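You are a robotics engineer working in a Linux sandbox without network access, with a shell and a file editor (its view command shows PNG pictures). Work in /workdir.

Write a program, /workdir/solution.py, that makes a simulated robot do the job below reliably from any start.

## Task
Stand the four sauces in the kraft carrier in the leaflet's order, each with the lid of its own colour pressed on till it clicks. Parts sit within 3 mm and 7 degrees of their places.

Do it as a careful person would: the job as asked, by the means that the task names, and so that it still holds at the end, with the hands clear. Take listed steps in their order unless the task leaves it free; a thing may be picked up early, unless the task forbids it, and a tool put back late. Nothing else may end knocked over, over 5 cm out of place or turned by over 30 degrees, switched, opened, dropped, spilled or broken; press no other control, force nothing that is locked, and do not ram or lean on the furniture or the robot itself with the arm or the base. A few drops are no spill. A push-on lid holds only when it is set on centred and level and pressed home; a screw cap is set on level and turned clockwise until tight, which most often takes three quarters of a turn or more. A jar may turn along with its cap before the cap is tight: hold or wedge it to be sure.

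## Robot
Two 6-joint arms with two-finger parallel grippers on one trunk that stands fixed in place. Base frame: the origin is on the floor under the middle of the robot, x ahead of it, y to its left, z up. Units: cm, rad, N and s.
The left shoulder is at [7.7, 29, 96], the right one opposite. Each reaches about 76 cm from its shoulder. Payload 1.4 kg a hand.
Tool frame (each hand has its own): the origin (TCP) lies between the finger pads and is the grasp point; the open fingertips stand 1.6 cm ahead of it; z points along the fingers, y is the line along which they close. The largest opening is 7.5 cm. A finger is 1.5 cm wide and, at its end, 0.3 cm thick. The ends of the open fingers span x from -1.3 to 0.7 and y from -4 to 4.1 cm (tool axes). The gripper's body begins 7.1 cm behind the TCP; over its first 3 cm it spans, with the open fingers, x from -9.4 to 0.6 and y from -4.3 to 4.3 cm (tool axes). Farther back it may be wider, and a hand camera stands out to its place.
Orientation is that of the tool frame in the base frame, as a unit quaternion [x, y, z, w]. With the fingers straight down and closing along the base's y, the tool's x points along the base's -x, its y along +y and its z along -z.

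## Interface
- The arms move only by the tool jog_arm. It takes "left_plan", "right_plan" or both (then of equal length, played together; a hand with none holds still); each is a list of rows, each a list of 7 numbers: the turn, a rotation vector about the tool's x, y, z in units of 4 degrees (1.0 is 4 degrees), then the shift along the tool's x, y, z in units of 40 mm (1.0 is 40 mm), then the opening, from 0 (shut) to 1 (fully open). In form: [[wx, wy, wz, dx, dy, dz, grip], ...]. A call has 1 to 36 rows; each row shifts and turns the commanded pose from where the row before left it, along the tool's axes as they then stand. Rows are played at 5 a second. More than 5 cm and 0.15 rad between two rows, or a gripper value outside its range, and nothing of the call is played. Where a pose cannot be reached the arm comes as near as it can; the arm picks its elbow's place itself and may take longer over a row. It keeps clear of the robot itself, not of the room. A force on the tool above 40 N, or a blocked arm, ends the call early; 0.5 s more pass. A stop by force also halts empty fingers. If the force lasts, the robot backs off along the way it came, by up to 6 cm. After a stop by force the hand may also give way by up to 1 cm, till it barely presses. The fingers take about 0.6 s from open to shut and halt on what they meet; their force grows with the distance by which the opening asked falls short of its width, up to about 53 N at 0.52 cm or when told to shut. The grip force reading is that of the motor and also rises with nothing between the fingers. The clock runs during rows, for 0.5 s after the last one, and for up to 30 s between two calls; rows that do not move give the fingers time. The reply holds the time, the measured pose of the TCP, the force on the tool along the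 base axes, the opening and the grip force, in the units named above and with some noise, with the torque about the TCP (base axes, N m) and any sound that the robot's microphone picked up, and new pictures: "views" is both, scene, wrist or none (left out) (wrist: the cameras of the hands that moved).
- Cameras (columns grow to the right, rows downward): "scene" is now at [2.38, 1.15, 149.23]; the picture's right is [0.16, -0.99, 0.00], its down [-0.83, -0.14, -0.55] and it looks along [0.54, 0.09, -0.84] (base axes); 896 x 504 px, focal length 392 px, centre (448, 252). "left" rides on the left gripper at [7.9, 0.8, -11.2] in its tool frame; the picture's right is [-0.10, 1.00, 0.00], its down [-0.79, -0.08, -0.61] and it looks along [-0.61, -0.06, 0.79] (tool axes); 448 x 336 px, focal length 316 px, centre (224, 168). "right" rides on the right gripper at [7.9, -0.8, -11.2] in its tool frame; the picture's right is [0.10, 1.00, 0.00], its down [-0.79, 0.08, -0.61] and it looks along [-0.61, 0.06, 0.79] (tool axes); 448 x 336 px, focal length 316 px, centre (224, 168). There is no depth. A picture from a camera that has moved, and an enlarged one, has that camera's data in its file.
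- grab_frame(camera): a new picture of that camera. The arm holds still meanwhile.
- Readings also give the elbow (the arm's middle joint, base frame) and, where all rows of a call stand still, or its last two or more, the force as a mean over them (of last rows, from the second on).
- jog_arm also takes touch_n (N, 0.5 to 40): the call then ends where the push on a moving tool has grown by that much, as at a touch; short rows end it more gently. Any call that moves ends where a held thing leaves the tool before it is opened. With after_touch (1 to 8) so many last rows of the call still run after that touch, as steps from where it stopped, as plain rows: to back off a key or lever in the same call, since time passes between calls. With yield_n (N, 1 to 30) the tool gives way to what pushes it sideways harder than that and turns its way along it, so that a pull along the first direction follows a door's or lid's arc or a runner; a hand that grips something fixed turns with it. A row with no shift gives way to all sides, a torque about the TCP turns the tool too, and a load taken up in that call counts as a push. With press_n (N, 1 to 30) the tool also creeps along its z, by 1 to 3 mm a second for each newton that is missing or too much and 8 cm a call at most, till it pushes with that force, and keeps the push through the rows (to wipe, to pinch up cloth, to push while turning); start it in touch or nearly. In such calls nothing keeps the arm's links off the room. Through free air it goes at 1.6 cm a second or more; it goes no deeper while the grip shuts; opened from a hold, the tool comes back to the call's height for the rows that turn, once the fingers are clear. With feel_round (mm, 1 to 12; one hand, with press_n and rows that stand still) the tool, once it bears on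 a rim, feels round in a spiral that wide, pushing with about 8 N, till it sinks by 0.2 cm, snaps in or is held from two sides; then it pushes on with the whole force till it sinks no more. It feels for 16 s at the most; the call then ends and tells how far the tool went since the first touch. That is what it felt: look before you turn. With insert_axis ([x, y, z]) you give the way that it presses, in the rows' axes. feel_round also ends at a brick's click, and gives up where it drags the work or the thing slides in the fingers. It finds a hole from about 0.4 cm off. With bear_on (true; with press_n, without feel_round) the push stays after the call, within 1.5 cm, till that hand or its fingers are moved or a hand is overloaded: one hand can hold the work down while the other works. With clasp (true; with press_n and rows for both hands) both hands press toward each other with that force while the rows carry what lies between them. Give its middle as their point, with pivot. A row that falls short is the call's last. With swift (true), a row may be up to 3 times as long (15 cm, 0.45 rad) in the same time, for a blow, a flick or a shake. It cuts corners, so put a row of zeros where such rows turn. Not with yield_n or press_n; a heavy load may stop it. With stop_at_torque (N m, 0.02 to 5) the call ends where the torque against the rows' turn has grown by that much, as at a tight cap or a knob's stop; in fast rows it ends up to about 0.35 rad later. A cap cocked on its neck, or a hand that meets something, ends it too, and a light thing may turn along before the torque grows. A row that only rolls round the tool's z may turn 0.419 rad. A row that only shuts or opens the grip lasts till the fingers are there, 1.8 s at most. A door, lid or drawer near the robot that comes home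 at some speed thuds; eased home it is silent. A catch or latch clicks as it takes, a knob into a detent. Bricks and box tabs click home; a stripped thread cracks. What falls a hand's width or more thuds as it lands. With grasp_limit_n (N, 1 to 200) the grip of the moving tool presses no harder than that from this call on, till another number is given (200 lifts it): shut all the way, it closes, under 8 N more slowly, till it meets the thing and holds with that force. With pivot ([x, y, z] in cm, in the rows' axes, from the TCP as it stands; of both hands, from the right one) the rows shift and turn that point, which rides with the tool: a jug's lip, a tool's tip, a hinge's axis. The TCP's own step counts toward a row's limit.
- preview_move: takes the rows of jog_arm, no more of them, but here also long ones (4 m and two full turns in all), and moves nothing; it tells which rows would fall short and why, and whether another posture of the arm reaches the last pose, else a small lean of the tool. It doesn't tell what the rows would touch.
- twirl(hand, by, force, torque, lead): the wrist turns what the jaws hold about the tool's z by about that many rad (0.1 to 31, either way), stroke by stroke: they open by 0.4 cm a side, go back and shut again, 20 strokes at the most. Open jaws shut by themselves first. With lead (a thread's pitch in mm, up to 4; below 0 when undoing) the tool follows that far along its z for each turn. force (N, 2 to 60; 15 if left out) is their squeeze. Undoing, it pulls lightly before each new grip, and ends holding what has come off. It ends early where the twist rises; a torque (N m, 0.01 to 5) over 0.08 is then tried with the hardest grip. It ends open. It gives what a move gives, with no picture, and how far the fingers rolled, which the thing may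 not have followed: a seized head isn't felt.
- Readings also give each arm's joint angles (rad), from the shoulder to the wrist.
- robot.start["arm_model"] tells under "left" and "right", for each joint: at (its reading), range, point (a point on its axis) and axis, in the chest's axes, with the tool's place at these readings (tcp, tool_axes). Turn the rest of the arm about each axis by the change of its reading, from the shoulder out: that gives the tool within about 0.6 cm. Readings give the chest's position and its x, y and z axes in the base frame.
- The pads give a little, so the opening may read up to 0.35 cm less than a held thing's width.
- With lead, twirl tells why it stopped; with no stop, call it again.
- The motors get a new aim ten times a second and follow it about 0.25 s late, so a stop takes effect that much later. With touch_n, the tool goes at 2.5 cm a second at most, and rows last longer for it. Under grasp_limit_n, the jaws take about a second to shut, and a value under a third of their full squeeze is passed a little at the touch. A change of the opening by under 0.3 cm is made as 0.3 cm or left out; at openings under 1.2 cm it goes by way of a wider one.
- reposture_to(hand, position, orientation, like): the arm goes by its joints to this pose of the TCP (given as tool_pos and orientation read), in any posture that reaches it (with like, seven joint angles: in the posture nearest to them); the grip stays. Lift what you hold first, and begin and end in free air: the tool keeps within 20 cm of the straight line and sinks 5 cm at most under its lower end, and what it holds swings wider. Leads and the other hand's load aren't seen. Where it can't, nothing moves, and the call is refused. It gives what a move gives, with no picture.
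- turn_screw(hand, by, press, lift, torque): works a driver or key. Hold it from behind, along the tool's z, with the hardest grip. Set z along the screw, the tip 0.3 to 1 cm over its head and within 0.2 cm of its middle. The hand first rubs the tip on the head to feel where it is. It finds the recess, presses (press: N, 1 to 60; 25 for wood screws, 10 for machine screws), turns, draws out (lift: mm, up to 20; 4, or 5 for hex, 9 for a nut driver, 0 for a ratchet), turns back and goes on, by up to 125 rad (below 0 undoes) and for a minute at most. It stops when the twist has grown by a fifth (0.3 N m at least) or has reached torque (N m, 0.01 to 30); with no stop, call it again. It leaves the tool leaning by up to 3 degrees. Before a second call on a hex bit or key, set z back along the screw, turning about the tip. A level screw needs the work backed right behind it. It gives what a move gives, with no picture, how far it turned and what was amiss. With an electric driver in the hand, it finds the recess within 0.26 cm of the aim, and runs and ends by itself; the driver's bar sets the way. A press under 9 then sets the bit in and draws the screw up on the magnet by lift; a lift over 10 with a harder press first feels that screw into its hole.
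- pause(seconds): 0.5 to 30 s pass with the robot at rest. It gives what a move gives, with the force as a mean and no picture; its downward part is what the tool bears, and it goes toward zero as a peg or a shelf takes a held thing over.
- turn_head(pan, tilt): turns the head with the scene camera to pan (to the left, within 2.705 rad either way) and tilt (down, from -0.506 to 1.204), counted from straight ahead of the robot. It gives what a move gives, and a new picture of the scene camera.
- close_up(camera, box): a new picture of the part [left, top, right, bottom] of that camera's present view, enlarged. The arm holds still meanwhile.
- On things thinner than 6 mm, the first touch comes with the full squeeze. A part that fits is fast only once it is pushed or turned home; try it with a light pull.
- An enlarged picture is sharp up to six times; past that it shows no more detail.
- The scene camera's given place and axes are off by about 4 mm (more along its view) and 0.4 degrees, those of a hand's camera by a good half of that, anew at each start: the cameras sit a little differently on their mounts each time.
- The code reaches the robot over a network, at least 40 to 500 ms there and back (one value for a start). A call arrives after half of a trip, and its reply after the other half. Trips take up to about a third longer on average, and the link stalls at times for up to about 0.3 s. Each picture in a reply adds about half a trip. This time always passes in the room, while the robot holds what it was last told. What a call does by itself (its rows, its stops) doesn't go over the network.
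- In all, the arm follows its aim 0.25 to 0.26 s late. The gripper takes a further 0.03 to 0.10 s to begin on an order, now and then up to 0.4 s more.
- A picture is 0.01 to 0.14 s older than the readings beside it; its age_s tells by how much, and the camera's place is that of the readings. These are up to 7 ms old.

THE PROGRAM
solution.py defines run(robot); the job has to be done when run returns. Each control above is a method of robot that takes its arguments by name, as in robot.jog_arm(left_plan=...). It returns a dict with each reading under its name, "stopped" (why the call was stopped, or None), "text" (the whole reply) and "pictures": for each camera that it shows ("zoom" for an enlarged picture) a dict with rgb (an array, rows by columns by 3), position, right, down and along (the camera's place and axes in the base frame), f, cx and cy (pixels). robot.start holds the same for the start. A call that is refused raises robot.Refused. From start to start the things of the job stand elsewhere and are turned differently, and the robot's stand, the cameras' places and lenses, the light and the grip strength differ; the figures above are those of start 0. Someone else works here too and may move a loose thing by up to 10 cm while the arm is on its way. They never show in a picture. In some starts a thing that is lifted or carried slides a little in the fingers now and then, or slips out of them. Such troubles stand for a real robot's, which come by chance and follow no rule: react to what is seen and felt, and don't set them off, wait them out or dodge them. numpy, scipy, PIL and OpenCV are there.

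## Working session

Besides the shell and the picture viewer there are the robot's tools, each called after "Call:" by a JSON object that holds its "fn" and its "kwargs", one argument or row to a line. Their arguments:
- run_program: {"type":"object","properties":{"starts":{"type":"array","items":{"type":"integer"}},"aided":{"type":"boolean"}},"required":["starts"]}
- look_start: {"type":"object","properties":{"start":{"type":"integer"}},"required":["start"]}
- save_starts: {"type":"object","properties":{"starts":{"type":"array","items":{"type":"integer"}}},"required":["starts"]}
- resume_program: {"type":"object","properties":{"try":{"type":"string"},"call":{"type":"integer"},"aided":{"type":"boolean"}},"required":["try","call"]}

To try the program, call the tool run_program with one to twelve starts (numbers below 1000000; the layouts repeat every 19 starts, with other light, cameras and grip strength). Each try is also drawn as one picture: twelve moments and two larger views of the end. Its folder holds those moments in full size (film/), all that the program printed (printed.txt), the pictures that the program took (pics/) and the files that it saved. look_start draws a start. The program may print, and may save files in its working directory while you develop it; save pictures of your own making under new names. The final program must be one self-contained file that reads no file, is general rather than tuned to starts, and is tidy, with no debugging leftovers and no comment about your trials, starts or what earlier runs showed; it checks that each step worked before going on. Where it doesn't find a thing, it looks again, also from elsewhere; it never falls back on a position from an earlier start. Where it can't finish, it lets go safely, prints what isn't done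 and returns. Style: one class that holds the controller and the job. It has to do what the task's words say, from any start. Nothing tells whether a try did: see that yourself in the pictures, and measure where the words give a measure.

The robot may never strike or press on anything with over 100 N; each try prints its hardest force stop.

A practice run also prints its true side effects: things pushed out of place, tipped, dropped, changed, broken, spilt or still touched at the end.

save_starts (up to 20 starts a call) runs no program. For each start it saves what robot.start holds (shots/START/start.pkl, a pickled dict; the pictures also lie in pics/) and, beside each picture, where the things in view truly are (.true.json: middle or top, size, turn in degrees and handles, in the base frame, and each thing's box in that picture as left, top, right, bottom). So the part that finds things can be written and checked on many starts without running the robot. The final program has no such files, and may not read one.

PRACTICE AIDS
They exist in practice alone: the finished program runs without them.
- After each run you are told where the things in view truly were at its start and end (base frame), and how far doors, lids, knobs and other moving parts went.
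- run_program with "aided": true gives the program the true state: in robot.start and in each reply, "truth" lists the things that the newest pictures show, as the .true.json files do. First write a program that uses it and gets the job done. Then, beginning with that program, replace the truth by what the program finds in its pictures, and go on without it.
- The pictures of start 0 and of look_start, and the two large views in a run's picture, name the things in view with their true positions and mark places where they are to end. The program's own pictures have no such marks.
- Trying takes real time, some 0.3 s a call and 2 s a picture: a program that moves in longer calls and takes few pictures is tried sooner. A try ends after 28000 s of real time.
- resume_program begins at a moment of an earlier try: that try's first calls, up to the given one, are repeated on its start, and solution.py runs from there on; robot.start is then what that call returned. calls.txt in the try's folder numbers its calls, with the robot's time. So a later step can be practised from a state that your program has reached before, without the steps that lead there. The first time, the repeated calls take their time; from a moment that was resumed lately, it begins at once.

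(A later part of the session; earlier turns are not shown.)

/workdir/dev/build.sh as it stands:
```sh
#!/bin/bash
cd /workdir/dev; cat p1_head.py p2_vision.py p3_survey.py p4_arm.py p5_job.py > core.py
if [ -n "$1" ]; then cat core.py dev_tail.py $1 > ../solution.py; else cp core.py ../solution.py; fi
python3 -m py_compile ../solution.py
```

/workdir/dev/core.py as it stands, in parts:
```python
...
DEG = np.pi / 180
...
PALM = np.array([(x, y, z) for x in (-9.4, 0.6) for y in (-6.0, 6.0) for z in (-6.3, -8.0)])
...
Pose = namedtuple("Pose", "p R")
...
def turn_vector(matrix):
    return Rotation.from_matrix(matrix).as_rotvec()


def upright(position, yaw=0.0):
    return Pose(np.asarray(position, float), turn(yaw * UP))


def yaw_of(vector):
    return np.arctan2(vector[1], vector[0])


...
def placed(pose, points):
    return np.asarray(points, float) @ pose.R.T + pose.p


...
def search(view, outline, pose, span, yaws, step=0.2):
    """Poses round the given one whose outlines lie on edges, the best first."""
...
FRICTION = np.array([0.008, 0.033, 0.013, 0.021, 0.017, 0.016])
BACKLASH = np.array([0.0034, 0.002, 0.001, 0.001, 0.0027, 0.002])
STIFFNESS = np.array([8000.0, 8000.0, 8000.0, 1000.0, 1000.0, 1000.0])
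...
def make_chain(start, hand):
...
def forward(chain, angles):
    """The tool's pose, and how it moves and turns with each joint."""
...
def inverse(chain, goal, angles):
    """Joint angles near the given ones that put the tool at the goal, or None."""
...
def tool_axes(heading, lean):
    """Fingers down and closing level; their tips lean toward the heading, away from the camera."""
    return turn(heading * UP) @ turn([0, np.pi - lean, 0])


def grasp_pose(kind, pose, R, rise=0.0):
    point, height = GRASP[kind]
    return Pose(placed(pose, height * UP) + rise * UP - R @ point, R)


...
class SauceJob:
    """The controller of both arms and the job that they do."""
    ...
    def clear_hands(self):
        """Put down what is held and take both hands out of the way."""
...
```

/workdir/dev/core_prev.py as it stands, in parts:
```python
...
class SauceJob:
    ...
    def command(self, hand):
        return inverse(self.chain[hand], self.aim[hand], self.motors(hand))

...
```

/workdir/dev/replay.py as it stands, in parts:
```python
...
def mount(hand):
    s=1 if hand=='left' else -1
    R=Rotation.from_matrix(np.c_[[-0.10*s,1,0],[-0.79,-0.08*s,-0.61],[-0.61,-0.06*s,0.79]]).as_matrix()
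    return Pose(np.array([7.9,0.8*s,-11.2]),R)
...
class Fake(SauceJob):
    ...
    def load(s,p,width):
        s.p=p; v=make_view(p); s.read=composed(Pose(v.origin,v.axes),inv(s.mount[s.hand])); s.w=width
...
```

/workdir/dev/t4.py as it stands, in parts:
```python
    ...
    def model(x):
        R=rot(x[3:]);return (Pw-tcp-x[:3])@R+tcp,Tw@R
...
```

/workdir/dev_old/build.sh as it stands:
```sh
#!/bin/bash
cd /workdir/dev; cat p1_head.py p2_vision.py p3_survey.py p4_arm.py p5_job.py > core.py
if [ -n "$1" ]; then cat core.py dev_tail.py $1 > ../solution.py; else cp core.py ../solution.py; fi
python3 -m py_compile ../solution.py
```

Call:
{"fn": "run_program", "kwargs": {
  "starts": [0],
  "aided": true
}}

```text
start 0: the program ran to its end; ended at 13 s after 58 calls; force stops 0; side effects: none; picture: runs/021_start0/film.png
truly, at the start (base frame, cm): kraft cup carrier middle [57.5, -0.3, 77.0], turned -93.0 degrees; yellow mustard sauce portion middle [45.5, 24.5, 78.1], turned -90.0 degrees; green herb sauce portion middle [53.5, 32.5, 78.1], turned -90.0 degrees; black soy sauce portion middle [45.5, 32.5, 78.1], turned -90.0 degrees; red sauce lid middle [60.2, -23.0, 76.9], turned -101.0 degrees; yellow sauce lid middle [50.8, -29.4, 76.9], turned -101.0 degrees; green sauce lid middle [58.6, -30.9, 76.9], turned -101.0 degrees; black sauce lid middle [52.3, -21.5, 76.9], turned -101.0 degrees; scalloped lunch box right front flap middle [37.2, -58.7, 89.9], turned to 82.6 degrees (shut 0.0, open 90.0); scalloped lunch box front wall middle [46.3, -55.2, 91.3], turned to 71.9 degrees (shut 0.0, open 90.0); scalloped lunch box right wall middle [36.5, -62.9, 84.5], turned to 69.4 degrees (shut 0.0, open 90.0); scalloped lunch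 box left front flap middle [55.6, -58.0, 90.0], turned to 82.5 degrees (shut 0.0, open 90.0); white cup tray middle [49.5, 28.5, 76.4], turned -90.0 degrees; scalloped lunch box left wall middle [56.8, -62.1, 84.5], turned to 69.0 degrees (shut 0.0, open 90.0); scalloped lunch box back wall middle [46.9, -70.4, 77.0], turned to 57.3 degrees (shut 0.0, open 90.0); grey lid tray middle [55.5, -26.2, 76.4], turned -101.0 degrees
truly, at the end (base frame, cm): kraft cup carrier middle [57.5, -0.3, 77.0], turned -93.0 degrees; red chilli sauce portion middle [53.5, 24.5, 78.1], turned -90.0 degrees; yellow mustard sauce portion middle [45.5, 24.5, 78.1], turned -90.0 degrees; green herb sauce portion middle [53.5, 32.5, 78.1], turned -90.0 degrees; black soy sauce portion middle [45.5, 32.5, 78.1], turned -90.0 degrees; red sauce lid middle [60.2, -23.0, 76.9], turned -101.0 degrees; yellow sauce lid middle [50.8, -29.4, 76.9], turned -101.0 degrees; green sauce lid middle [58.6, -30.9, 76.9], turned -101.0 degrees; black sauce lid middle [52.3, -21.5, 76.9], turned -101.0 degrees; scalloped lunch box right front flap middle [37.2, -58.7, 89.9], turned to 82.6 degrees (shut 0.0, open 90.0); scalloped lunch box front wall middle [46.3, -55.2, 91.3], turned to 71.9 degrees (shut 0.0, open 90.0); scalloped lunch box right wall middle [36.5, -62.9, 84.5], turned to 69.4 degrees (shut 0.0, open 90.0); scalloped lunch box left front flap middle [55.6, -58.0, 90.0], turned to 82.5 degrees (shut 0.0, open 90.0); white cup tray middle [49.5, 28.5, 76.4], turned -90.0 degrees; scalloped lunch box left wall middle [56.8, -62.1, 84.5], turned to 69.0 degrees (shut 0.0, open 90.0); grey lid tray middle [55.5, -26.2, 76.4], turned -101.0 degrees
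truly, parts that move: scalloped lunch box right front flap turns from 0 (shut) to 90 (open) degrees: 82.6 at the start, 82.6 to 82.6 on the way, 82.6 at the end; scalloped lunch box front wall turns from 0 (shut) to 90 (open) degrees: 71.9 at the start, 71.9 to 71.9 on the way, 71.9 at the end; scalloped lunch box right wall turns from 0 (shut) to 90 (open) degrees: 69.4 at the start, 69.4 to 69.4 on the way, 69.4 at the end; scalloped lunch box left front flap turns from 0 (shut) to 90 (open) degrees: 82.5 at the start, 82.5 to 82.5 on the way, 82.5 at the end; scalloped lunch box left wall turns from 0 (shut) to 90 (open) degrees: 69 at the start, 69 to 69 on the way, 69 at the end; scalloped lunch box back wall turns from 0 (shut) to 90 (open) degrees: 57.3 at the start, 57.3 to 57.3 on the way, 57.3 at the end
left hand would fall short: row 26, 27, 28, 29, 30, 31, 32, 33, 34, 35, 36 (row 26: the arm would meet the robot's body; short by 0.7 cm and 0.017 rad; no clear posture reaches the last pose from here)
left 0.2 ['free', 'free', 'free', '1.100 (r32 z86)']
left 0.35 ['free', 'free', 'free', '1.075 (r34 z82)']
left 0.5 ['free', 'free', '1.200 (r40 z85)', '0.900 (r35 z77)']
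left 0.65 ['free', 'free', '1.175 (r42 z80)', '0.850 (r35 z72)']
left 0.8 ['free', '1.225 (r47 z83)', '1.025 (r43 z74)', '0.925 (r35 z68)']
left 0.95 ['1.275 (r51 z86)', '1.125 (r49 z76)', '1.050 (r43 z68)', '1.100 (r34 z63)']
left 1.1 ['1.250 (r53 z79)', '1.125 (r49 z70)', '1.200 (r42 z63)', '1.075 (r32 z59)']
right 0.2 ['free', 'free', 'free', '1.100 (r32 z86)']
right 0.35 ['free', 'free', 'free', '1.075 (r34 z82)']
right 0.5 ['free', 'free', '1.200 (r40 z85)', '0.900 (r35 z77)']
right 0.65 ['free', 'free', '1.175 (r42 z80)', '0.850 (r35 z72)']
right 0.8 ['free', '1.225 (r47 z83)', '1.025 (r43 z74)', '0.900 (r35 z68)']
right 0.95 ['1.275 (r51 z86)', '1.125 (r49 z76)', '1.050 (r43 z68)', '1.100 (r34 z63)']
right 1.1 ['1.250 (r53 z79)', '1.125 (r49 z70)', '1.200 (r42 z63)', '1.075 (r32 z59)']
```

```bash
cd /workdir/dev; cat > e8.py <<'EOF'
import re
def run(robot):
    j = SauceJob(robot); j.clear_hands()
    hand = 'right'
    for lean, heading in ((10, 0), (10, 45), (10, 90), (25, 0), (25, 45), (10, -45)):
        for y in (-10, 0, 10):
            out = []
            for z in (72, 77, 81, 88):
                R = tool_axes(heading * DEG, lean * DEG)
                P0 = forward(j.model[hand], j.command[hand])[0]
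                P = [P0, Pose(np.array([40, y, z + 3.]), R)] + [Pose(np.array([39 - 0.6 * k, y, z]), R) for k in range(35)]
                rows = [[*(turn_vector(a.R.T @ b.R) / (4 * DEG)), *((b.p - a.p) @ a.R / 4), 1.0] for a, b in zip(P, P[1:])]
                r = robot.preview_move(**{hand + '_plan': np.array(rows).tolist()})
                m = re.search(r'\(row (\d+): ([^;]*)', r['text'])
                if not m: out.append('free'); continue
                k = int(m.group(1)); c = placed(P[k], j.mount[hand].p)
                out.append(f'x{P[k].p[0]:.1f} cam {c[0]:.1f},{c[1]:.0f},{c[2]:.0f}' + ('' if 'body' in m.group(2) else ' ' + m.group(2)[:14]))
            print(lean, heading, y, ' | '.join(out))
EOF
./build.sh e8.py
```

```text
(no output)
```

Call:
{"fn": "run_program", "kwargs": {
  "starts": [1],
  "aided": true
}}

```text
start 1: the program ran to its end; ended at 20 s after 74 calls; force stops 0; side effects: none; picture: runs/022_start1/film.png
truly, at the start (base frame, cm): kraft cup carrier middle [47.6, -1.0, 77.0], turned 29.0 degrees; red chilli sauce portion middle [45.1, 15.0, 78.1], turned -178.0 degrees; yellow mustard sauce portion middle [34.6, 17.9, 78.1], turned -90.0 degrees; green herb sauce portion middle [41.4, 22.0, 78.1], turned 132.0 degrees; black soy sauce portion middle [34.6, 25.9, 78.1], turned -90.0 degrees; red sauce lid middle [47.7, -26.8, 76.9], turned -91.0 degrees; yellow sauce lid middle [39.5, -34.7, 76.9], turned -91.0 degrees; green sauce lid middle [47.5, -34.8, 76.9], turned -91.0 degrees; black sauce lid middle [39.7, -26.7, 76.9], turned -91.0 degrees; white cup tray middle [38.6, 21.9, 76.4], turned -90.0 degrees; grey lid tray middle [43.6, -30.7, 76.4], turned -91.0 degrees
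truly, at the end (base frame, cm): kraft cup carrier middle [47.6, -1.0, 77.0], turned 29.0 degrees; red chilli sauce portion middle [45.1, 15.0, 78.1], turned -178.0 degrees; yellow mustard sauce portion middle [34.6, 17.9, 78.1], turned -90.0 degrees; green herb sauce portion middle [41.4, 22.0, 78.1], turned 132.0 degrees; black soy sauce portion middle [34.6, 25.9, 78.1], turned -90.0 degrees; red sauce lid middle [47.7, -26.8, 76.9], turned -91.0 degrees; yellow sauce lid middle [39.5, -34.7, 76.9], turned -91.0 degrees; green sauce lid middle [47.5, -34.8, 76.9], turned -91.0 degrees; black sauce lid middle [39.7, -26.7, 76.9], turned -91.0 degrees; scalloped lunch box front wall middle [36.3, -60.2, 91.3], turned to 71.9 degrees (shut 0.0, open 90.0); scalloped lunch box right front flap middle [27.2, -63.7, 89.9], turned to 82.6 degrees (shut 0.0, open 90.0); scalloped lunch box right wall middle [26.5, -67.9, 84.5], turned to 69.4 degrees (shut 0.0, open 90.0); scalloped lunch box left front flap middle [45.6, -62.9, 90.0], turned to 82.5 degrees (shut 0.0, open 90.0); grey lid tray middle [43.6, -30.7, 76.4], turned -91.0 degrees; white cup tray middle [38.6, 21.9, 76.4], turned -90.0 degrees; scalloped lunch box left wall middle [46.8, -67.1, 84.5], turned to 69.0 degrees (shut 0.0, open 90.0)
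truly, parts that move: scalloped lunch box front wall turns from 0 (shut) to 90 (open) degrees: 71.9 at the start, 71.9 to 71.9 on the way, 71.9 at the end; scalloped lunch box right front flap turns from 0 (shut) to 90 (open) degrees: 82.6 at the start, 82.6 to 82.6 on the way, 82.6 at the end; scalloped lunch box right wall turns from 0 (shut) to 90 (open) degrees: 69.4 at the start, 69.4 to 69.4 on the way, 69.4 at the end; scalloped lunch box left front flap turns from 0 (shut) to 90 (open) degrees: 82.5 at the start, 82.5 to 82.5 on the way, 82.5 at the end; scalloped lunch box left wall turns from 0 (shut) to 90 (open) degrees: 69 at the start, 69 to 69 on the way, 69 at the end
10 0 -10 x28.2 cam 18.4,-11,82 | x26.4 cam 16.6,-11,87 | free | free
10 0 0 x28.2 cam 18.4,-1,82 | x26.4 cam 16.6,-1,87 | free | free
10 0 10 x28.2 cam 18.4,9,82 | x26.4 cam 16.6,9,87 | x40.0 cam 30.2,9,94 the arm can't  | x40.0 cam 30.2,9,101 joint 4 at its
10 45 -10 x24.6 cam 18.2,-17,82 | x23.4 cam 17.0,-17,87 | x21.0 cam 14.6,-17,91 | free
10 45 0 x24.6 cam 18.2,-7,82 | x23.4 cam 17.0,-7,87 | x21.0 cam 14.6,-7,91 | free
10 45 10 x24.6 cam 18.2,3,82 | x23.4 cam 17.0,3,87 | x40.0 cam 33.6,3,94 the arm can't  | x40.0 cam 33.6,3,101 joint 4 at its
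10 90 -10 x22.2 cam 23.0,-20,82 | x22.2 cam 23.0,-20,87 | x21.6 cam 22.4,-20,91 | free
10 90 0 x22.2 cam 23.0,-10,82 | x22.2 cam 23.0,-10,87 | x21.6 cam 22.4,-10,91 | free
10 90 10 x22.2 cam 23.0,0,82 | x22.2 cam 23.0,0,87 | x40.0 cam 40.8,0,94 the arm can't  | x40.0 cam 40.8,0,101 joint 4 at its
25 0 -10 x30.0 cam 18.1,-11,79 | x30.0 cam 18.1,-11,84 | x18.6 cam 6.7,-11,88 | free
25 0 0 x30.0 cam 18.1,-1,79 | x30.0 cam 18.1,-1,84 | x18.6 cam 6.7,-1,88 | free
25 0 10 x30.0 cam 18.1,9,79 | x30.0 cam 18.1,9,84 | x18.6 cam 6.7,9,88 | free
25 45 -10 x25.8 cam 17.9,-19,79 | x25.8 cam 17.9,-19,84 | x22.2 cam 14.3,-19,88 | free
25 45 0 x25.8 cam 17.9,-9,79 | x25.8 cam 17.9,-9,84 | x22.2 cam 14.3,-9,88 | free
25 45 10 x25.8 cam 17.9,1,79 | x25.8 cam 17.9,1,84 | x22.2 cam 14.3,1,88 | free
10 -45 -10 x25.8 cam 18.4,-4,82 | x24.0 cam 16.6,-4,87 | x21.0 cam 13.6,-4,91 | free
10 -45 0 x25.8 cam 18.4,6,82 | x24.0 cam 16.6,6,87 | x21.0 cam 13.6,6,91 | free
10 -45 10 x25.8 cam 18.4,16,82 | x24.0 cam 16.6,16,87 | x40.0 cam 32.6,16,94 joint 4 at its | x40.0 cam 32.6,16,101 joint 4 at its
```

```bash
cd /workdir/dev; python3 - <<'EOF'
from cases import *
import pickle,glob
s=pickle.load(open(glob.glob('/workdir/shots/*/start.pkl')[0],'rb'))
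ch=make_chain(s,'right'); cam=np.array([7.9,-.8,-11.2])
for pos in ((30,0),(30,8),(27,2),(30,-10),(45,0)):
  for lean in (10,20,30):
    out=[]
    for off in (-45,0,45):
        p=np.array([*pos,78.9]); rad=yaw_of(p-ch.points[0]); R=tool_axes(rad+off*DEG,lean*DEG)
        g=grasp_pose('lid',upright(p),R)
        q=inverse(ch,g,np.array([rad*ch.axes[0,2],.6,1.4,.9,1.57,0]))
        give=-forward(ch,q)[1][2]/STIFFNESS; lead=np.sign(give)*(FRICTION+BACKLASH)*(np.abs(give)>1e-4)
        t=''
        for F in (0,15,33):
            P=forward(ch,q+give*F+lead*(F>0))[0]
            t+=' [%.0f,%.0f c%.1f p%.1f]'%(P.p[0],P.p[2],placed(P,cam)[0],placed(P,PALM)[:,0].min())
        out.append(t)
    print(pos,lean,' |'.join(out))
for lean,h,x in ((10,0,28.2),(10,45,24.6),(10,90,22.2),(25,0,30),(25,45,25.8),(10,-45,25.8)):
    P=Pose(np.array([x,0,72]),tool_axes(h*DEG,lean*DEG)); print(lean,h,'cam',placed(P,cam)[0].round(1),'palm',placed(P,PALM)[:,0].min().round(1), 'back',[placed(P,[0,0,-d])[0].round(1) for d in (10,20)])
EOF
grep -h "press True" ../runs/01[459]_*/printed.txt | awk -F'),' '{print NF}' | sort -n | uniq -c
```

```text
(30, 0) 10  [30,81 c20.4 p27.3] [28,76 c19.2 p26.0] [26,73 c17.8 p24.3] | [30,81 c24.5 p24.0] [28,76 c23.3 p22.6] [26,73 c21.9 p20.8] | [30,81 c31.9 p23.1] [28,76 c30.5 p21.5] [25,73 c28.9 p19.7]
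(30, 0) 20  [30,81 c18.6 p25.8] [26,76 c16.1 p23.0] [22,73 c14.1 p20.4] | [30,81 c23.4 p23.1] [26,76 c20.9 p20.3] [22,73 c18.7 p17.6] | [30,81 c32.1 p23.3] [27,76 c29.8 p21.1] [24,73 c27.7 p18.8]
(30, 0) 30  [30,81 c17.2 p24.4] [25,76 c14.0 p20.9] [20,73 c11.3 p17.6] | [30,81 c22.5 p22.2] [25,75 c19.0 p18.5] [20,73 c15.8 p14.9] | [30,81 c32.2 p23.5] [26,76 c29.1 p21.0] [22,73 c26.3 p18.3]
(30, 8) 10  [30,81 c20.6 p26.7] [28,75 c19.7 p25.6] [26,70 c18.3 p23.9] | [30,81 c25.4 p23.8] [28,75 c24.4 p22.6] [26,70 c23.0 p20.8] | [30,81 c32.9 p22.4] [27,75 c31.5 p20.6] [25,70 c30.0 p18.9]
(30, 8) 20  [30,81 c18.9 p25.2] [26,75 c16.7 p22.7] [23,71 c14.8 p20.2] | [30,81 c24.5 p23.0] [26,75 c22.3 p20.6] [23,71 c20.2 p18.0] | [30,81 c33.3 p22.7] [27,75 c31.3 p20.8] [24,71 c29.4 p18.7]
(30, 8) 30  [30,81 c17.6 p23.8] [25,74 c14.7 p20.6] [21,71 c12.1 p17.5] | [30,81 c23.8 p22.2] [25,74 c20.6 p19.0] [21,71 c17.8 p15.6] | [30,81 c33.6 p23.2] [27,74 c30.9 p21.0] [23,71 c28.3 p18.4]
(27, 2) 10  [27,81 c17.6 p23.8] [25,76 c16.6 p22.7] [24,73 c15.4 p21.2] | [27,81 c22.3 p20.9] [25,76 c21.2 p19.6] [23,73 c20.0 p18.1] | [27,81 c29.8 p19.5] [25,76 c28.5 p18.0] [23,73 c27.1 p16.4]
(27, 2) 20  [27,81 c15.9 p22.3] [23,76 c13.7 p19.8] [20,73 c11.8 p17.5] | [27,81 c21.3 p20.0] [23,76 c19.1 p17.6] [20,73 c17.2 p15.2] | [27,81 c30.1 p19.8] [24,76 c28.1 p17.9] [21,73 c26.3 p15.9]
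(27, 2) 30  [27,81 c14.5 p20.9] [22,76 c11.7 p17.8] [18,73 c9.3 p14.9] | [27,81 c20.6 p19.2] [22,75 c17.4 p16.0] [18,73 c14.7 p12.8] | [27,81 c30.4 p20.2] [24,76 c27.6 p18.0] [20,73 c25.2 p15.6]
(30, -10) 10  [30,81 c20.2 p27.4] [28,77 c18.8 p25.9] [26,75 c17.3 p24.3] | [30,81 c23.0 p24.6] [28,77 c21.6 p23.0] [25,75 c20.1 p21.1] | [30,81 c29.9 p23.8] [27,77 c28.3 p21.9] [25,75 c26.7 p20.0]
(30, -10) 20  [30,81 c18.4 p25.9] [25,77 c15.6 p22.9] [22,76 c13.3 p20.4] | [30,81 c21.6 p23.4] [25,77 c18.6 p20.2] [21,76 c16.1 p17.1] | [30,81 c29.8 p23.7] [26,77 c27.0 p20.7] [23,76 c24.7 p18.0]
(30, -10) 30  [30,81 c17.0 p24.5] [24,77 c13.4 p21.0] [20,75 c10.3 p17.8] | [30,81 c20.6 p22.3] [24,76 c16.3 p18.0] [18,75 c12.7 p13.8] | [30,81 c29.6 p23.6] [25,77 c25.9 p19.9] [21,75 c22.7 p16.4]
(45, 0) 10  [45,81 c35.2 p42.2] [42,74 c33.7 p40.5] [39,68 c31.5 p38.0] | [45,81 c37.7 p39.7] [42,74 c36.2 p37.8] [38,68 c34.1 p35.1] | [45,81 c44.5 p38.8] [41,74 c42.6 p36.3] [38,69 c40.3 p33.6]
(45, 0) 20  [45,81 c33.5 p40.7] [40,74 c30.2 p37.3] [35,69 c27.2 p33.9] | [45,81 c36.3 p38.5] [39,74 c33.0 p34.8] [34,69 c29.8 p30.8] | [45,81 c44.3 p38.6] [40,74 c41.2 p35.2] [36,69 c38.2 p31.7]
(45, 0) 30  [45,81 c32.1 p39.3] [38,73 c27.7 p35.1] [32,69 c23.8 p31.0] | [45,81 c35.2 p37.4] [38,73 c30.5 p32.5] [31,69 c26.1 p27.2] | [45,81 c44.1 p38.4] [39,73 c39.9 p34.2] [34,69 c35.9 p29.8]
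10 0 cam 18.5 palm 26.2 back [np.float64(26.5), np.float64(24.7)]
10 45 cam 18.3 palm 19.0 back [np.float64(23.4), np.float64(22.1)]
10 90 cam 23.0 palm 16.2 back [np.float64(22.2), np.float64(22.2)]
25 0 cam 18.1 palm 26.1 back [np.float64(25.8), np.float64(21.5)]
25 45 cam 18.0 palm 18.8 back [np.float64(22.8), np.float64(19.8)]
10 -45 cam 18.4 palm 20.2 back [np.float64(24.6), np.float64(23.3)]
      1 4
     28 5
     39 6
      7 7
      1 8
```

```bash
cd /workdir/dev; python3 - <<'EOF'
import glob,re,numpy as np
np.set_printoptions(precision=2,suppress=True,linewidth=160)
S={}
num=lambda s:np.array([float(x) for x in s.split()])
for f in sorted(glob.glob('/workdir/runs/01[4579]_*/printed.txt')):
    if '017_start20' in f: continue
    state=None;held=False;n=0
    for l in open(f):
        if l.startswith('SLIDE') and 'None' not in l: state='carrier';held=False;n=0
        if l.startswith('PLAN'): state=l.split()[1];held=False;n=0
        if 'grip' in l and ' 0 ' in l: held=True;n=0
        m=re.match(r'\s+nudge (\d+) \[(.*?)\] -> \[(.*?)\]',l)
        if m:
            a,b=num(m.group(2)),num(m.group(3)); S.setdefault((state,held,'z'),[]).append(min(a[2],b[2])); S.setdefault((state,held,'xy'),[]).append(np.hypot(*a[:2]))
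        m=re.match(r' \[\d+\] (sight_thing|sight_carrier) c\d+ share (\S+) seen (\S+) dp \[(.*?)\] dw \[(.*?)\]',l)
        if m:
            dp,dw=num(m.group(4)),num(m.group(5)); key=(m.group(1),state,'first' if n==0 else 'later'); n+=1
            if float(m.group(2))>0.45:
                S.setdefault(key+('lean',),[]).append(np.hypot(*dw[:2])); S.setdefault(key+('dz',),[]).append(dp[2]); S.setdefault(key+('dxy',),[]).append(np.hypot(*dp[:2])); 
                if 'carrier' in m.group(1): S.setdefault(key+('yaw',),[]).append(abs(dw[2]))
for k in sorted(S,key=str): print(k,len(S[k]),np.percentile(S[k],[0,2,10,50,90,98,100]))
EOF
```

```text
('carrier', False, 'xy') 24 [0.03 0.03 0.05 0.15 0.52 0.59 0.62]
('carrier', False, 'z') 24 [0.94 0.98 1.25 1.83 2.05 2.14 2.14]
('cup', False, 'xy') 101 [0.02 0.02 0.06 0.17 0.3  0.33 0.51]
('cup', False, 'z') 101 [1.2  1.48 1.65 1.84 2.02 2.11 2.21]
('cup', True, 'xy') 90 [0.   0.03 0.08 0.2  0.35 0.41 0.61]
('cup', True, 'z') 90 [1.25 1.44 1.64 2.16 2.56 2.69 2.83]
('lid', False, 'xy') 102 [0.03 0.04 0.07 0.23 0.42 0.66 0.81]
('lid', False, 'z') 102 [1.03 1.21 1.51 2.19 2.51 2.62 2.69]
('lid', True, 'xy') 84 [0.   0.03 0.08 0.21 0.35 0.42 0.66]
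('lid', True, 'z') 84 [0.68 0.84 1.16 1.43 1.68 1.79 1.81]
('sight_carrier', 'carrier', 'first', 'dxy') 25 [0.13 0.14 0.31 0.88 1.27 1.67 1.77]
('sight_carrier', 'carrier', 'first', 'dz') 25 [-0.38 -0.33 -0.17  0.2   0.74  0.96  1.07]
('sight_carrier', 'carrier', 'first', 'lean') 25 [0.27 0.36 0.52 2.03 3.51 3.66 3.68]
('sight_carrier', 'carrier', 'first', 'yaw') 25 [0.71 0.82 1.07 2.   3.49 4.69 5.18]
('sight_carrier', 'carrier', 'later', 'dxy') 9 [0.02 0.03 0.04 0.09 0.15 0.17 0.18]
('sight_carrier', 'carrier', 'later', 'dz') 9 [-0.05 -0.05 -0.04  0.03  0.07  0.12  0.13]
('sight_carrier', 'carrier', 'later', 'lean') 9 [0.21 0.21 0.23 0.64 1.23 1.23 1.23]
('sight_carrier', 'carrier', 'later', 'yaw') 9 [0.01 0.01 0.03 0.08 0.13 0.13 0.13]
('sight_carrier', 'cup', 'first', 'dxy') 92 [0.03 0.05 0.21 0.68 1.37 1.76 2.25]
('sight_carrier', 'cup', 'first', 'dz') 92 [-0.52 -0.48 -0.03  0.24  0.52  0.86  0.93]
('sight_carrier', 'cup', 'first', 'lean') 92 [0.59 0.76 1.21 2.04 3.7  4.45 5.38]
('sight_carrier', 'cup', 'first', 'yaw') 92 [0.01 0.03 0.26 1.91 3.22 4.97 5.31]
('sight_carrier', 'cup', 'later', 'dxy') 1 [0.15 0.15 0.15 0.15 0.15 0.15 0.15]
('sight_carrier', 'cup', 'later', 'dz') 1 [-0.01 -0.01 -0.01 -0.01 -0.01 -0.01 -0.01]
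('sight_carrier', 'cup', 'later', 'lean') 1 [0.89 0.89 0.89 0.89 0.89 0.89 0.89]
('sight_carrier', 'cup', 'later', 'yaw') 1 [0.31 0.31 0.31 0.31 0.31 0.31 0.31]
('sight_carrier', 'lid', 'first', 'dxy') 86 [0.01 0.04 0.26 0.67 1.4  1.85 1.9 ]
('sight_carrier', 'lid', 'first', 'dz') 86 [-0.37 -0.25 -0.11  0.17  0.47  0.6   0.84]
('sight_carrier', 'lid', 'first', 'lean') 86 [0.33 0.66 0.88 1.44 2.2  3.29 3.9 ]
('sight_carrier', 'lid', 'first', 'yaw') 86 [0.18 0.23 0.81 1.82 4.54 5.12 5.49]
('sight_thing', 'cup', 'first', 'dxy') 105 [0.17 0.25 0.35 0.72 1.35 1.52 1.77]
('sight_thing', 'cup', 'first', 'dz') 105 [-0.42 -0.36 -0.24  0.02  0.69  0.81  0.95]
('sight_thing', 'cup', 'first', 'lean') 105 [0.1  0.28 1.19 1.77 4.05 4.55 4.78]
('sight_thing', 'cup', 'later', 'dxy') 201 [0.01 0.01 0.02 0.09 0.22 0.3  0.45]
('sight_thing', 'cup', 'later', 'dz') 201 [-0.12 -0.07 -0.05  0.02  0.18  0.24  0.34]
('sight_thing', 'cup', 'later', 'lean') 201 [0.01 0.03 0.06 0.17 0.4  0.57 0.68]
('sight_thing', 'lid', 'first', 'dxy') 96 [0.09 0.16 0.3  0.63 1.24 2.11 3.41]
('sight_thing', 'lid', 'first', 'dz') 96 [-1.1  -1.01 -0.63 -0.11  0.3   0.58  0.76]
('sight_thing', 'lid', 'first', 'lean') 96 [ 0.35  0.5   1.1   2.97  5.9   6.27 13.08]
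('sight_thing', 'lid', 'later', 'dxy') 204 [0.   0.01 0.03 0.09 0.23 0.33 0.71]
('sight_thing', 'lid', 'later', 'dz') 204 [-0.33 -0.18 -0.06  0.06  0.24  0.38  0.45]
('sight_thing', 'lid', 'later', 'lean') 204 [0.03 0.1  0.15 0.47 1.09 1.75 2.55]
```

```bash
cd /workdir/dev; python3 - <<'EOF'
import glob,re,numpy as np
np.set_printoptions(precision=2,suppress=True,linewidth=160)
num=lambda s:np.array([float(x) for x in s.split()])
S={};D={}
for f in sorted(glob.glob('/workdir/runs/01[459]_*/printed.txt')):
    use={'left':0,'right':0};held=False;hand=None;last=None;first=False
    for l in open(f):
        if l.startswith('SLIDE') and 'None' not in l: state='carrier';hand='left' if "'left'" in l else 'right';use[hand]+=1;held=False;first=True
        if l.startswith('PLAN'): state=l.split()[1];hand=l.split()[2];use[hand]+=1;held=False;first=True
        if 'grip' in l and ' 0 ' in l: held=True;first=True
        m=re.match(r'\s+drive \d+ dq \[(.*?)\] dp \[(.*?)\]',l)
        if m and hand:
            last=(num(m.group(1)),num(m.group(2)))
        if ('sight_thing' in l or 'sight_carrier' in l) and last is not None and hand:
            D.setdefault((min(use[hand],4),held),[]).append(last); last=None
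for k in sorted(D):
    dq=np.array([a for a,b in D[k]]);dp=np.array([b for a,b in D[k]])
    print(k,len(dq),'dq rms',np.sqrt((dq**2).mean(0)).round(0),'dz',np.percentile(dp[:,2],[0,5,50,95,100]),'dxy',np.percentile(np.hypot(dp[:,0],dp[:,1]),[50,95,100]))
EOF
grep -E "drive|PLAN|SLIDE|grip" ../runs/019_start101/printed.txt | sed -n 1,48p | cut -c1-100
```

```text
   drive 1 dq [  3 -10   0   6   4  -4] dp [-0.15 -0.06  0.23]
   drive 2 dq [ 2 -7 -6 -4 -4  0] dp [ 0.24 -0.01  0.26]
SLIDE 0.2s 64.3573965025741 ('right', array([-0.38,  0.  ,  0.76]), np.float64(6.6), array([41.6 , -
   drive 10 dq [ 1 -3 21 -1 -1  3] dp [-0.48 -0.16 -0.37]
   drive 12 dq [  2  11  16 -13   4   4] dp [-0.33 -0.14 -0.84]
   drive 14 dq [0 0 2 3 1 0] dp [-0.11 -0.06 -0.05]
   drive 15 dq [0 0 0 5 0 0] dp [-0.11 -0.04 -0.01]
   drive 16 dq [ 0  0  0  4 -1  0] dp [-0.1  -0.03 -0.02]
   drive 17 dq [ 0  1  0 -3  3  0] dp [ 0.06 -0.   -0.02]
   drive 18 dq [ 3  5 -1  4  2 -5] dp [-0.18  0.   -0.21]
   grip right 0 10 -> 6.52 12.1
   drive 21 dq [ 1  0 -5  0 -2 10] dp [0.07 0.19 0.09]
   grip right 7.819999999999999 None -> 7.5 0.1
   drive 23 dq [ 0  3  5  5 -1 -1] dp [-0.27 -0.17 -0.26]
   drive 24 dq [ 2 11  2 10  1 -1] dp [-0.19  0.15 -0.22]
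PLAN cup left lean 20 [0, 0] [49.5  13.53 79.85] [47.69 -0.95 79.7 ]
   drive 31 dq [-2  8  9 -5  1  3] dp [-0.21  0.18 -0.61]
   drive 33 dq [ 0  4 -1 -2 -1  3] dp [ 0.   -0.04 -0.15]
   drive 35 dq [ 2  2 -3  0  2  4] dp [ 0.06 -0.08  0.01]
   grip left 0 10 -> 4.3 12.9
   drive 39 dq [ 0  7 11  2  0  0] dp [-0.45  0.18 -0.63]
   drive 40 dq [ 6  1 10  4 -1  5] dp [-0.51 -0.07 -0.36]
   drive 42 dq [-1  2  2 -1 -1 -3] dp [-0.    0.06 -0.13]
   drive 44 dq [-1  1  0  3 -1 -3] dp [-0.04  0.08 -0.06]
   drive 45 dq [-4 -1 -4  5 -9  0] dp [0.05 0.05 0.11]
   grip left 5.6 None -> 5.6 0.1
   drive 48 dq [ 0  7  9 -4  2  0] dp [-0.15  0.16 -0.57]
   drive 49 dq [  0   4  14 -17   0   0] dp [-0.01  0.01 -0.53]
   drive 50 dq [-1 11  6 -1 -2 -8] dp [-0.06 -0.01 -0.36]
PLAN cup left lean 15 [0, 45] [41.62 13.54 79.61] [43.01 -5.01 79.7 ]
   drive 56 dq [-2  4  1 -4  0  3] dp [ 0.05  0.03 -0.16]
   drive 58 dq [-2  2 -3  0 -6  3] dp [ 0.05 -0.08 -0.02]
   drive 60 dq [ 0  0  2 -1  2  0] dp [-0.04  0.04 -0.06]
   drive 61 dq [-1 -1  0 -1 -1  2] dp [ 0.02 -0.    0.03]
   grip left 0 10 -> 4.3 12.1
   drive 65 dq [0 5 2 2 0 0] dp [-0.16  0.08 -0.25]
   drive 66 dq [  3 -17  28 -14   1  -5] dp [-0.2   0.05  0.08]
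   drive 68 dq [-1 20 -5  2 -1  0] dp [-0.12  0.15 -0.85]
   drive 70 dq [ 0 -2 10 -4  8  0] dp [-0.01  0.21 -0.15]
   drive 71 dq [0 0 1 0 0 0] dp [-0.01  0.01 -0.  ]
   drive 72 dq [-3  0 -6 13 -6 -3] dp [-0.09  0.12  0.14]
   grip left 5.66 None -> 5.67 0.1
   drive 75 dq [ 0  2 -3  6  0  0] dp [-0.08  0.08 -0.05]
   drive 76 dq [ 3 19 -7  6  8  1] dp [ 0.04  0.11 -0.19]
PLAN cup left lean 15 [0, -45] [51.97 23.4  79.84] [38.29 -8.98 79.7 ]
   drive 82 dq [  2   3 -14   6   8   5] dp [0.24 0.01 0.25]
   drive 84 dq [ -2   3 -10   4  -7  -5] dp [ 0.17 -0.02  0.1 ]
   drive 86 dq [ 1  0  4  7 -1  0] dp [-0.3  -0.02 -0.12]Traceback (most recent call last):
  File "<stdin>", line 9, in <module>
KeyError: '['
```

```bash
cd /workdir/dev; cat > t40.py <<'EOF'
# joint errors at the end of moves, by how many steps that hand has done
import glob,re,sys,numpy as np
np.set_printoptions(precision=2,suppress=True,linewidth=160)
num=lambda s:np.array([float(x) for x in s.split()])
D={}
for f in sorted(sum([glob.glob(f'/workdir/runs/{b}_*/printed.txt') for b in sys.argv[1:]],[])):
    use={'left':0,'right':0};hand=None;last=None
    for l in open(f):
        if l.startswith('SLIDE') and 'None' not in l: hand='left' if "'left'" in l else 'right';use[hand]+=1;ds=[]
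        if l.startswith('PLAN') and l.split()[2] in use: hand=l.split()[2];use[hand]+=1;ds=[]
        m=re.match(r'\s+drive \d+ dq \[(.*?)\] dp \[(.*?)\]',l)
        if m and hand: ds.append((num(m.group(1)),num(m.group(2))))
        m=re.match(r'\s+nudge (\d+)',l)
        if m and len(ds)>int(m.group(1)): D.setdefault(min(use[hand],4),[]).append(ds[-1-int(m.group(1))])
for k in sorted(D):
    dq=np.array([a for a,b in D[k]]);dp=np.array([b for a,b in D[k]])
    print(k,len(dq),'dq mean',dq.mean(0).round(0),'rms',np.sqrt((dq**2).mean(0)).round(0),'dz',np.percentile(dp[:,2],[0,5,50,95,100]),'dxy',np.percentile(np.hypot(dp[:,0],dp[:,1]),[50,95,100]))
EOF
python3 t40.py 014 015 019
```

```text
1 56 dq mean [ 0.  5. -1.  1.  0. -0.] rms [2. 7. 7. 6. 3. 3.] dz [-0.84 -0.74 -0.15  0.15  0.42] dxy [0.15 0.35 0.67]
2 75 dq mean [-0.  1.  1. -1. -0.  1.] rms [2. 6. 6. 5. 3. 3.] dz [-0.85 -0.54 -0.01  0.2   0.32] dxy [0.15 0.32 0.45]
3 65 dq mean [ 0.  1.  0. -1. -0.  0.] rms [2. 4. 6. 5. 3. 2.] dz [-0.65 -0.36 -0.01  0.22  0.43] dxy [0.13 0.32 0.47]
4 145 dq mean [ 0.  1. -0.  1. -0.  0.] rms [2. 5. 7. 5. 3. 3.] dz [-0.81 -0.45  0.01  0.23  0.37] dxy [0.13 0.29 0.43]
```

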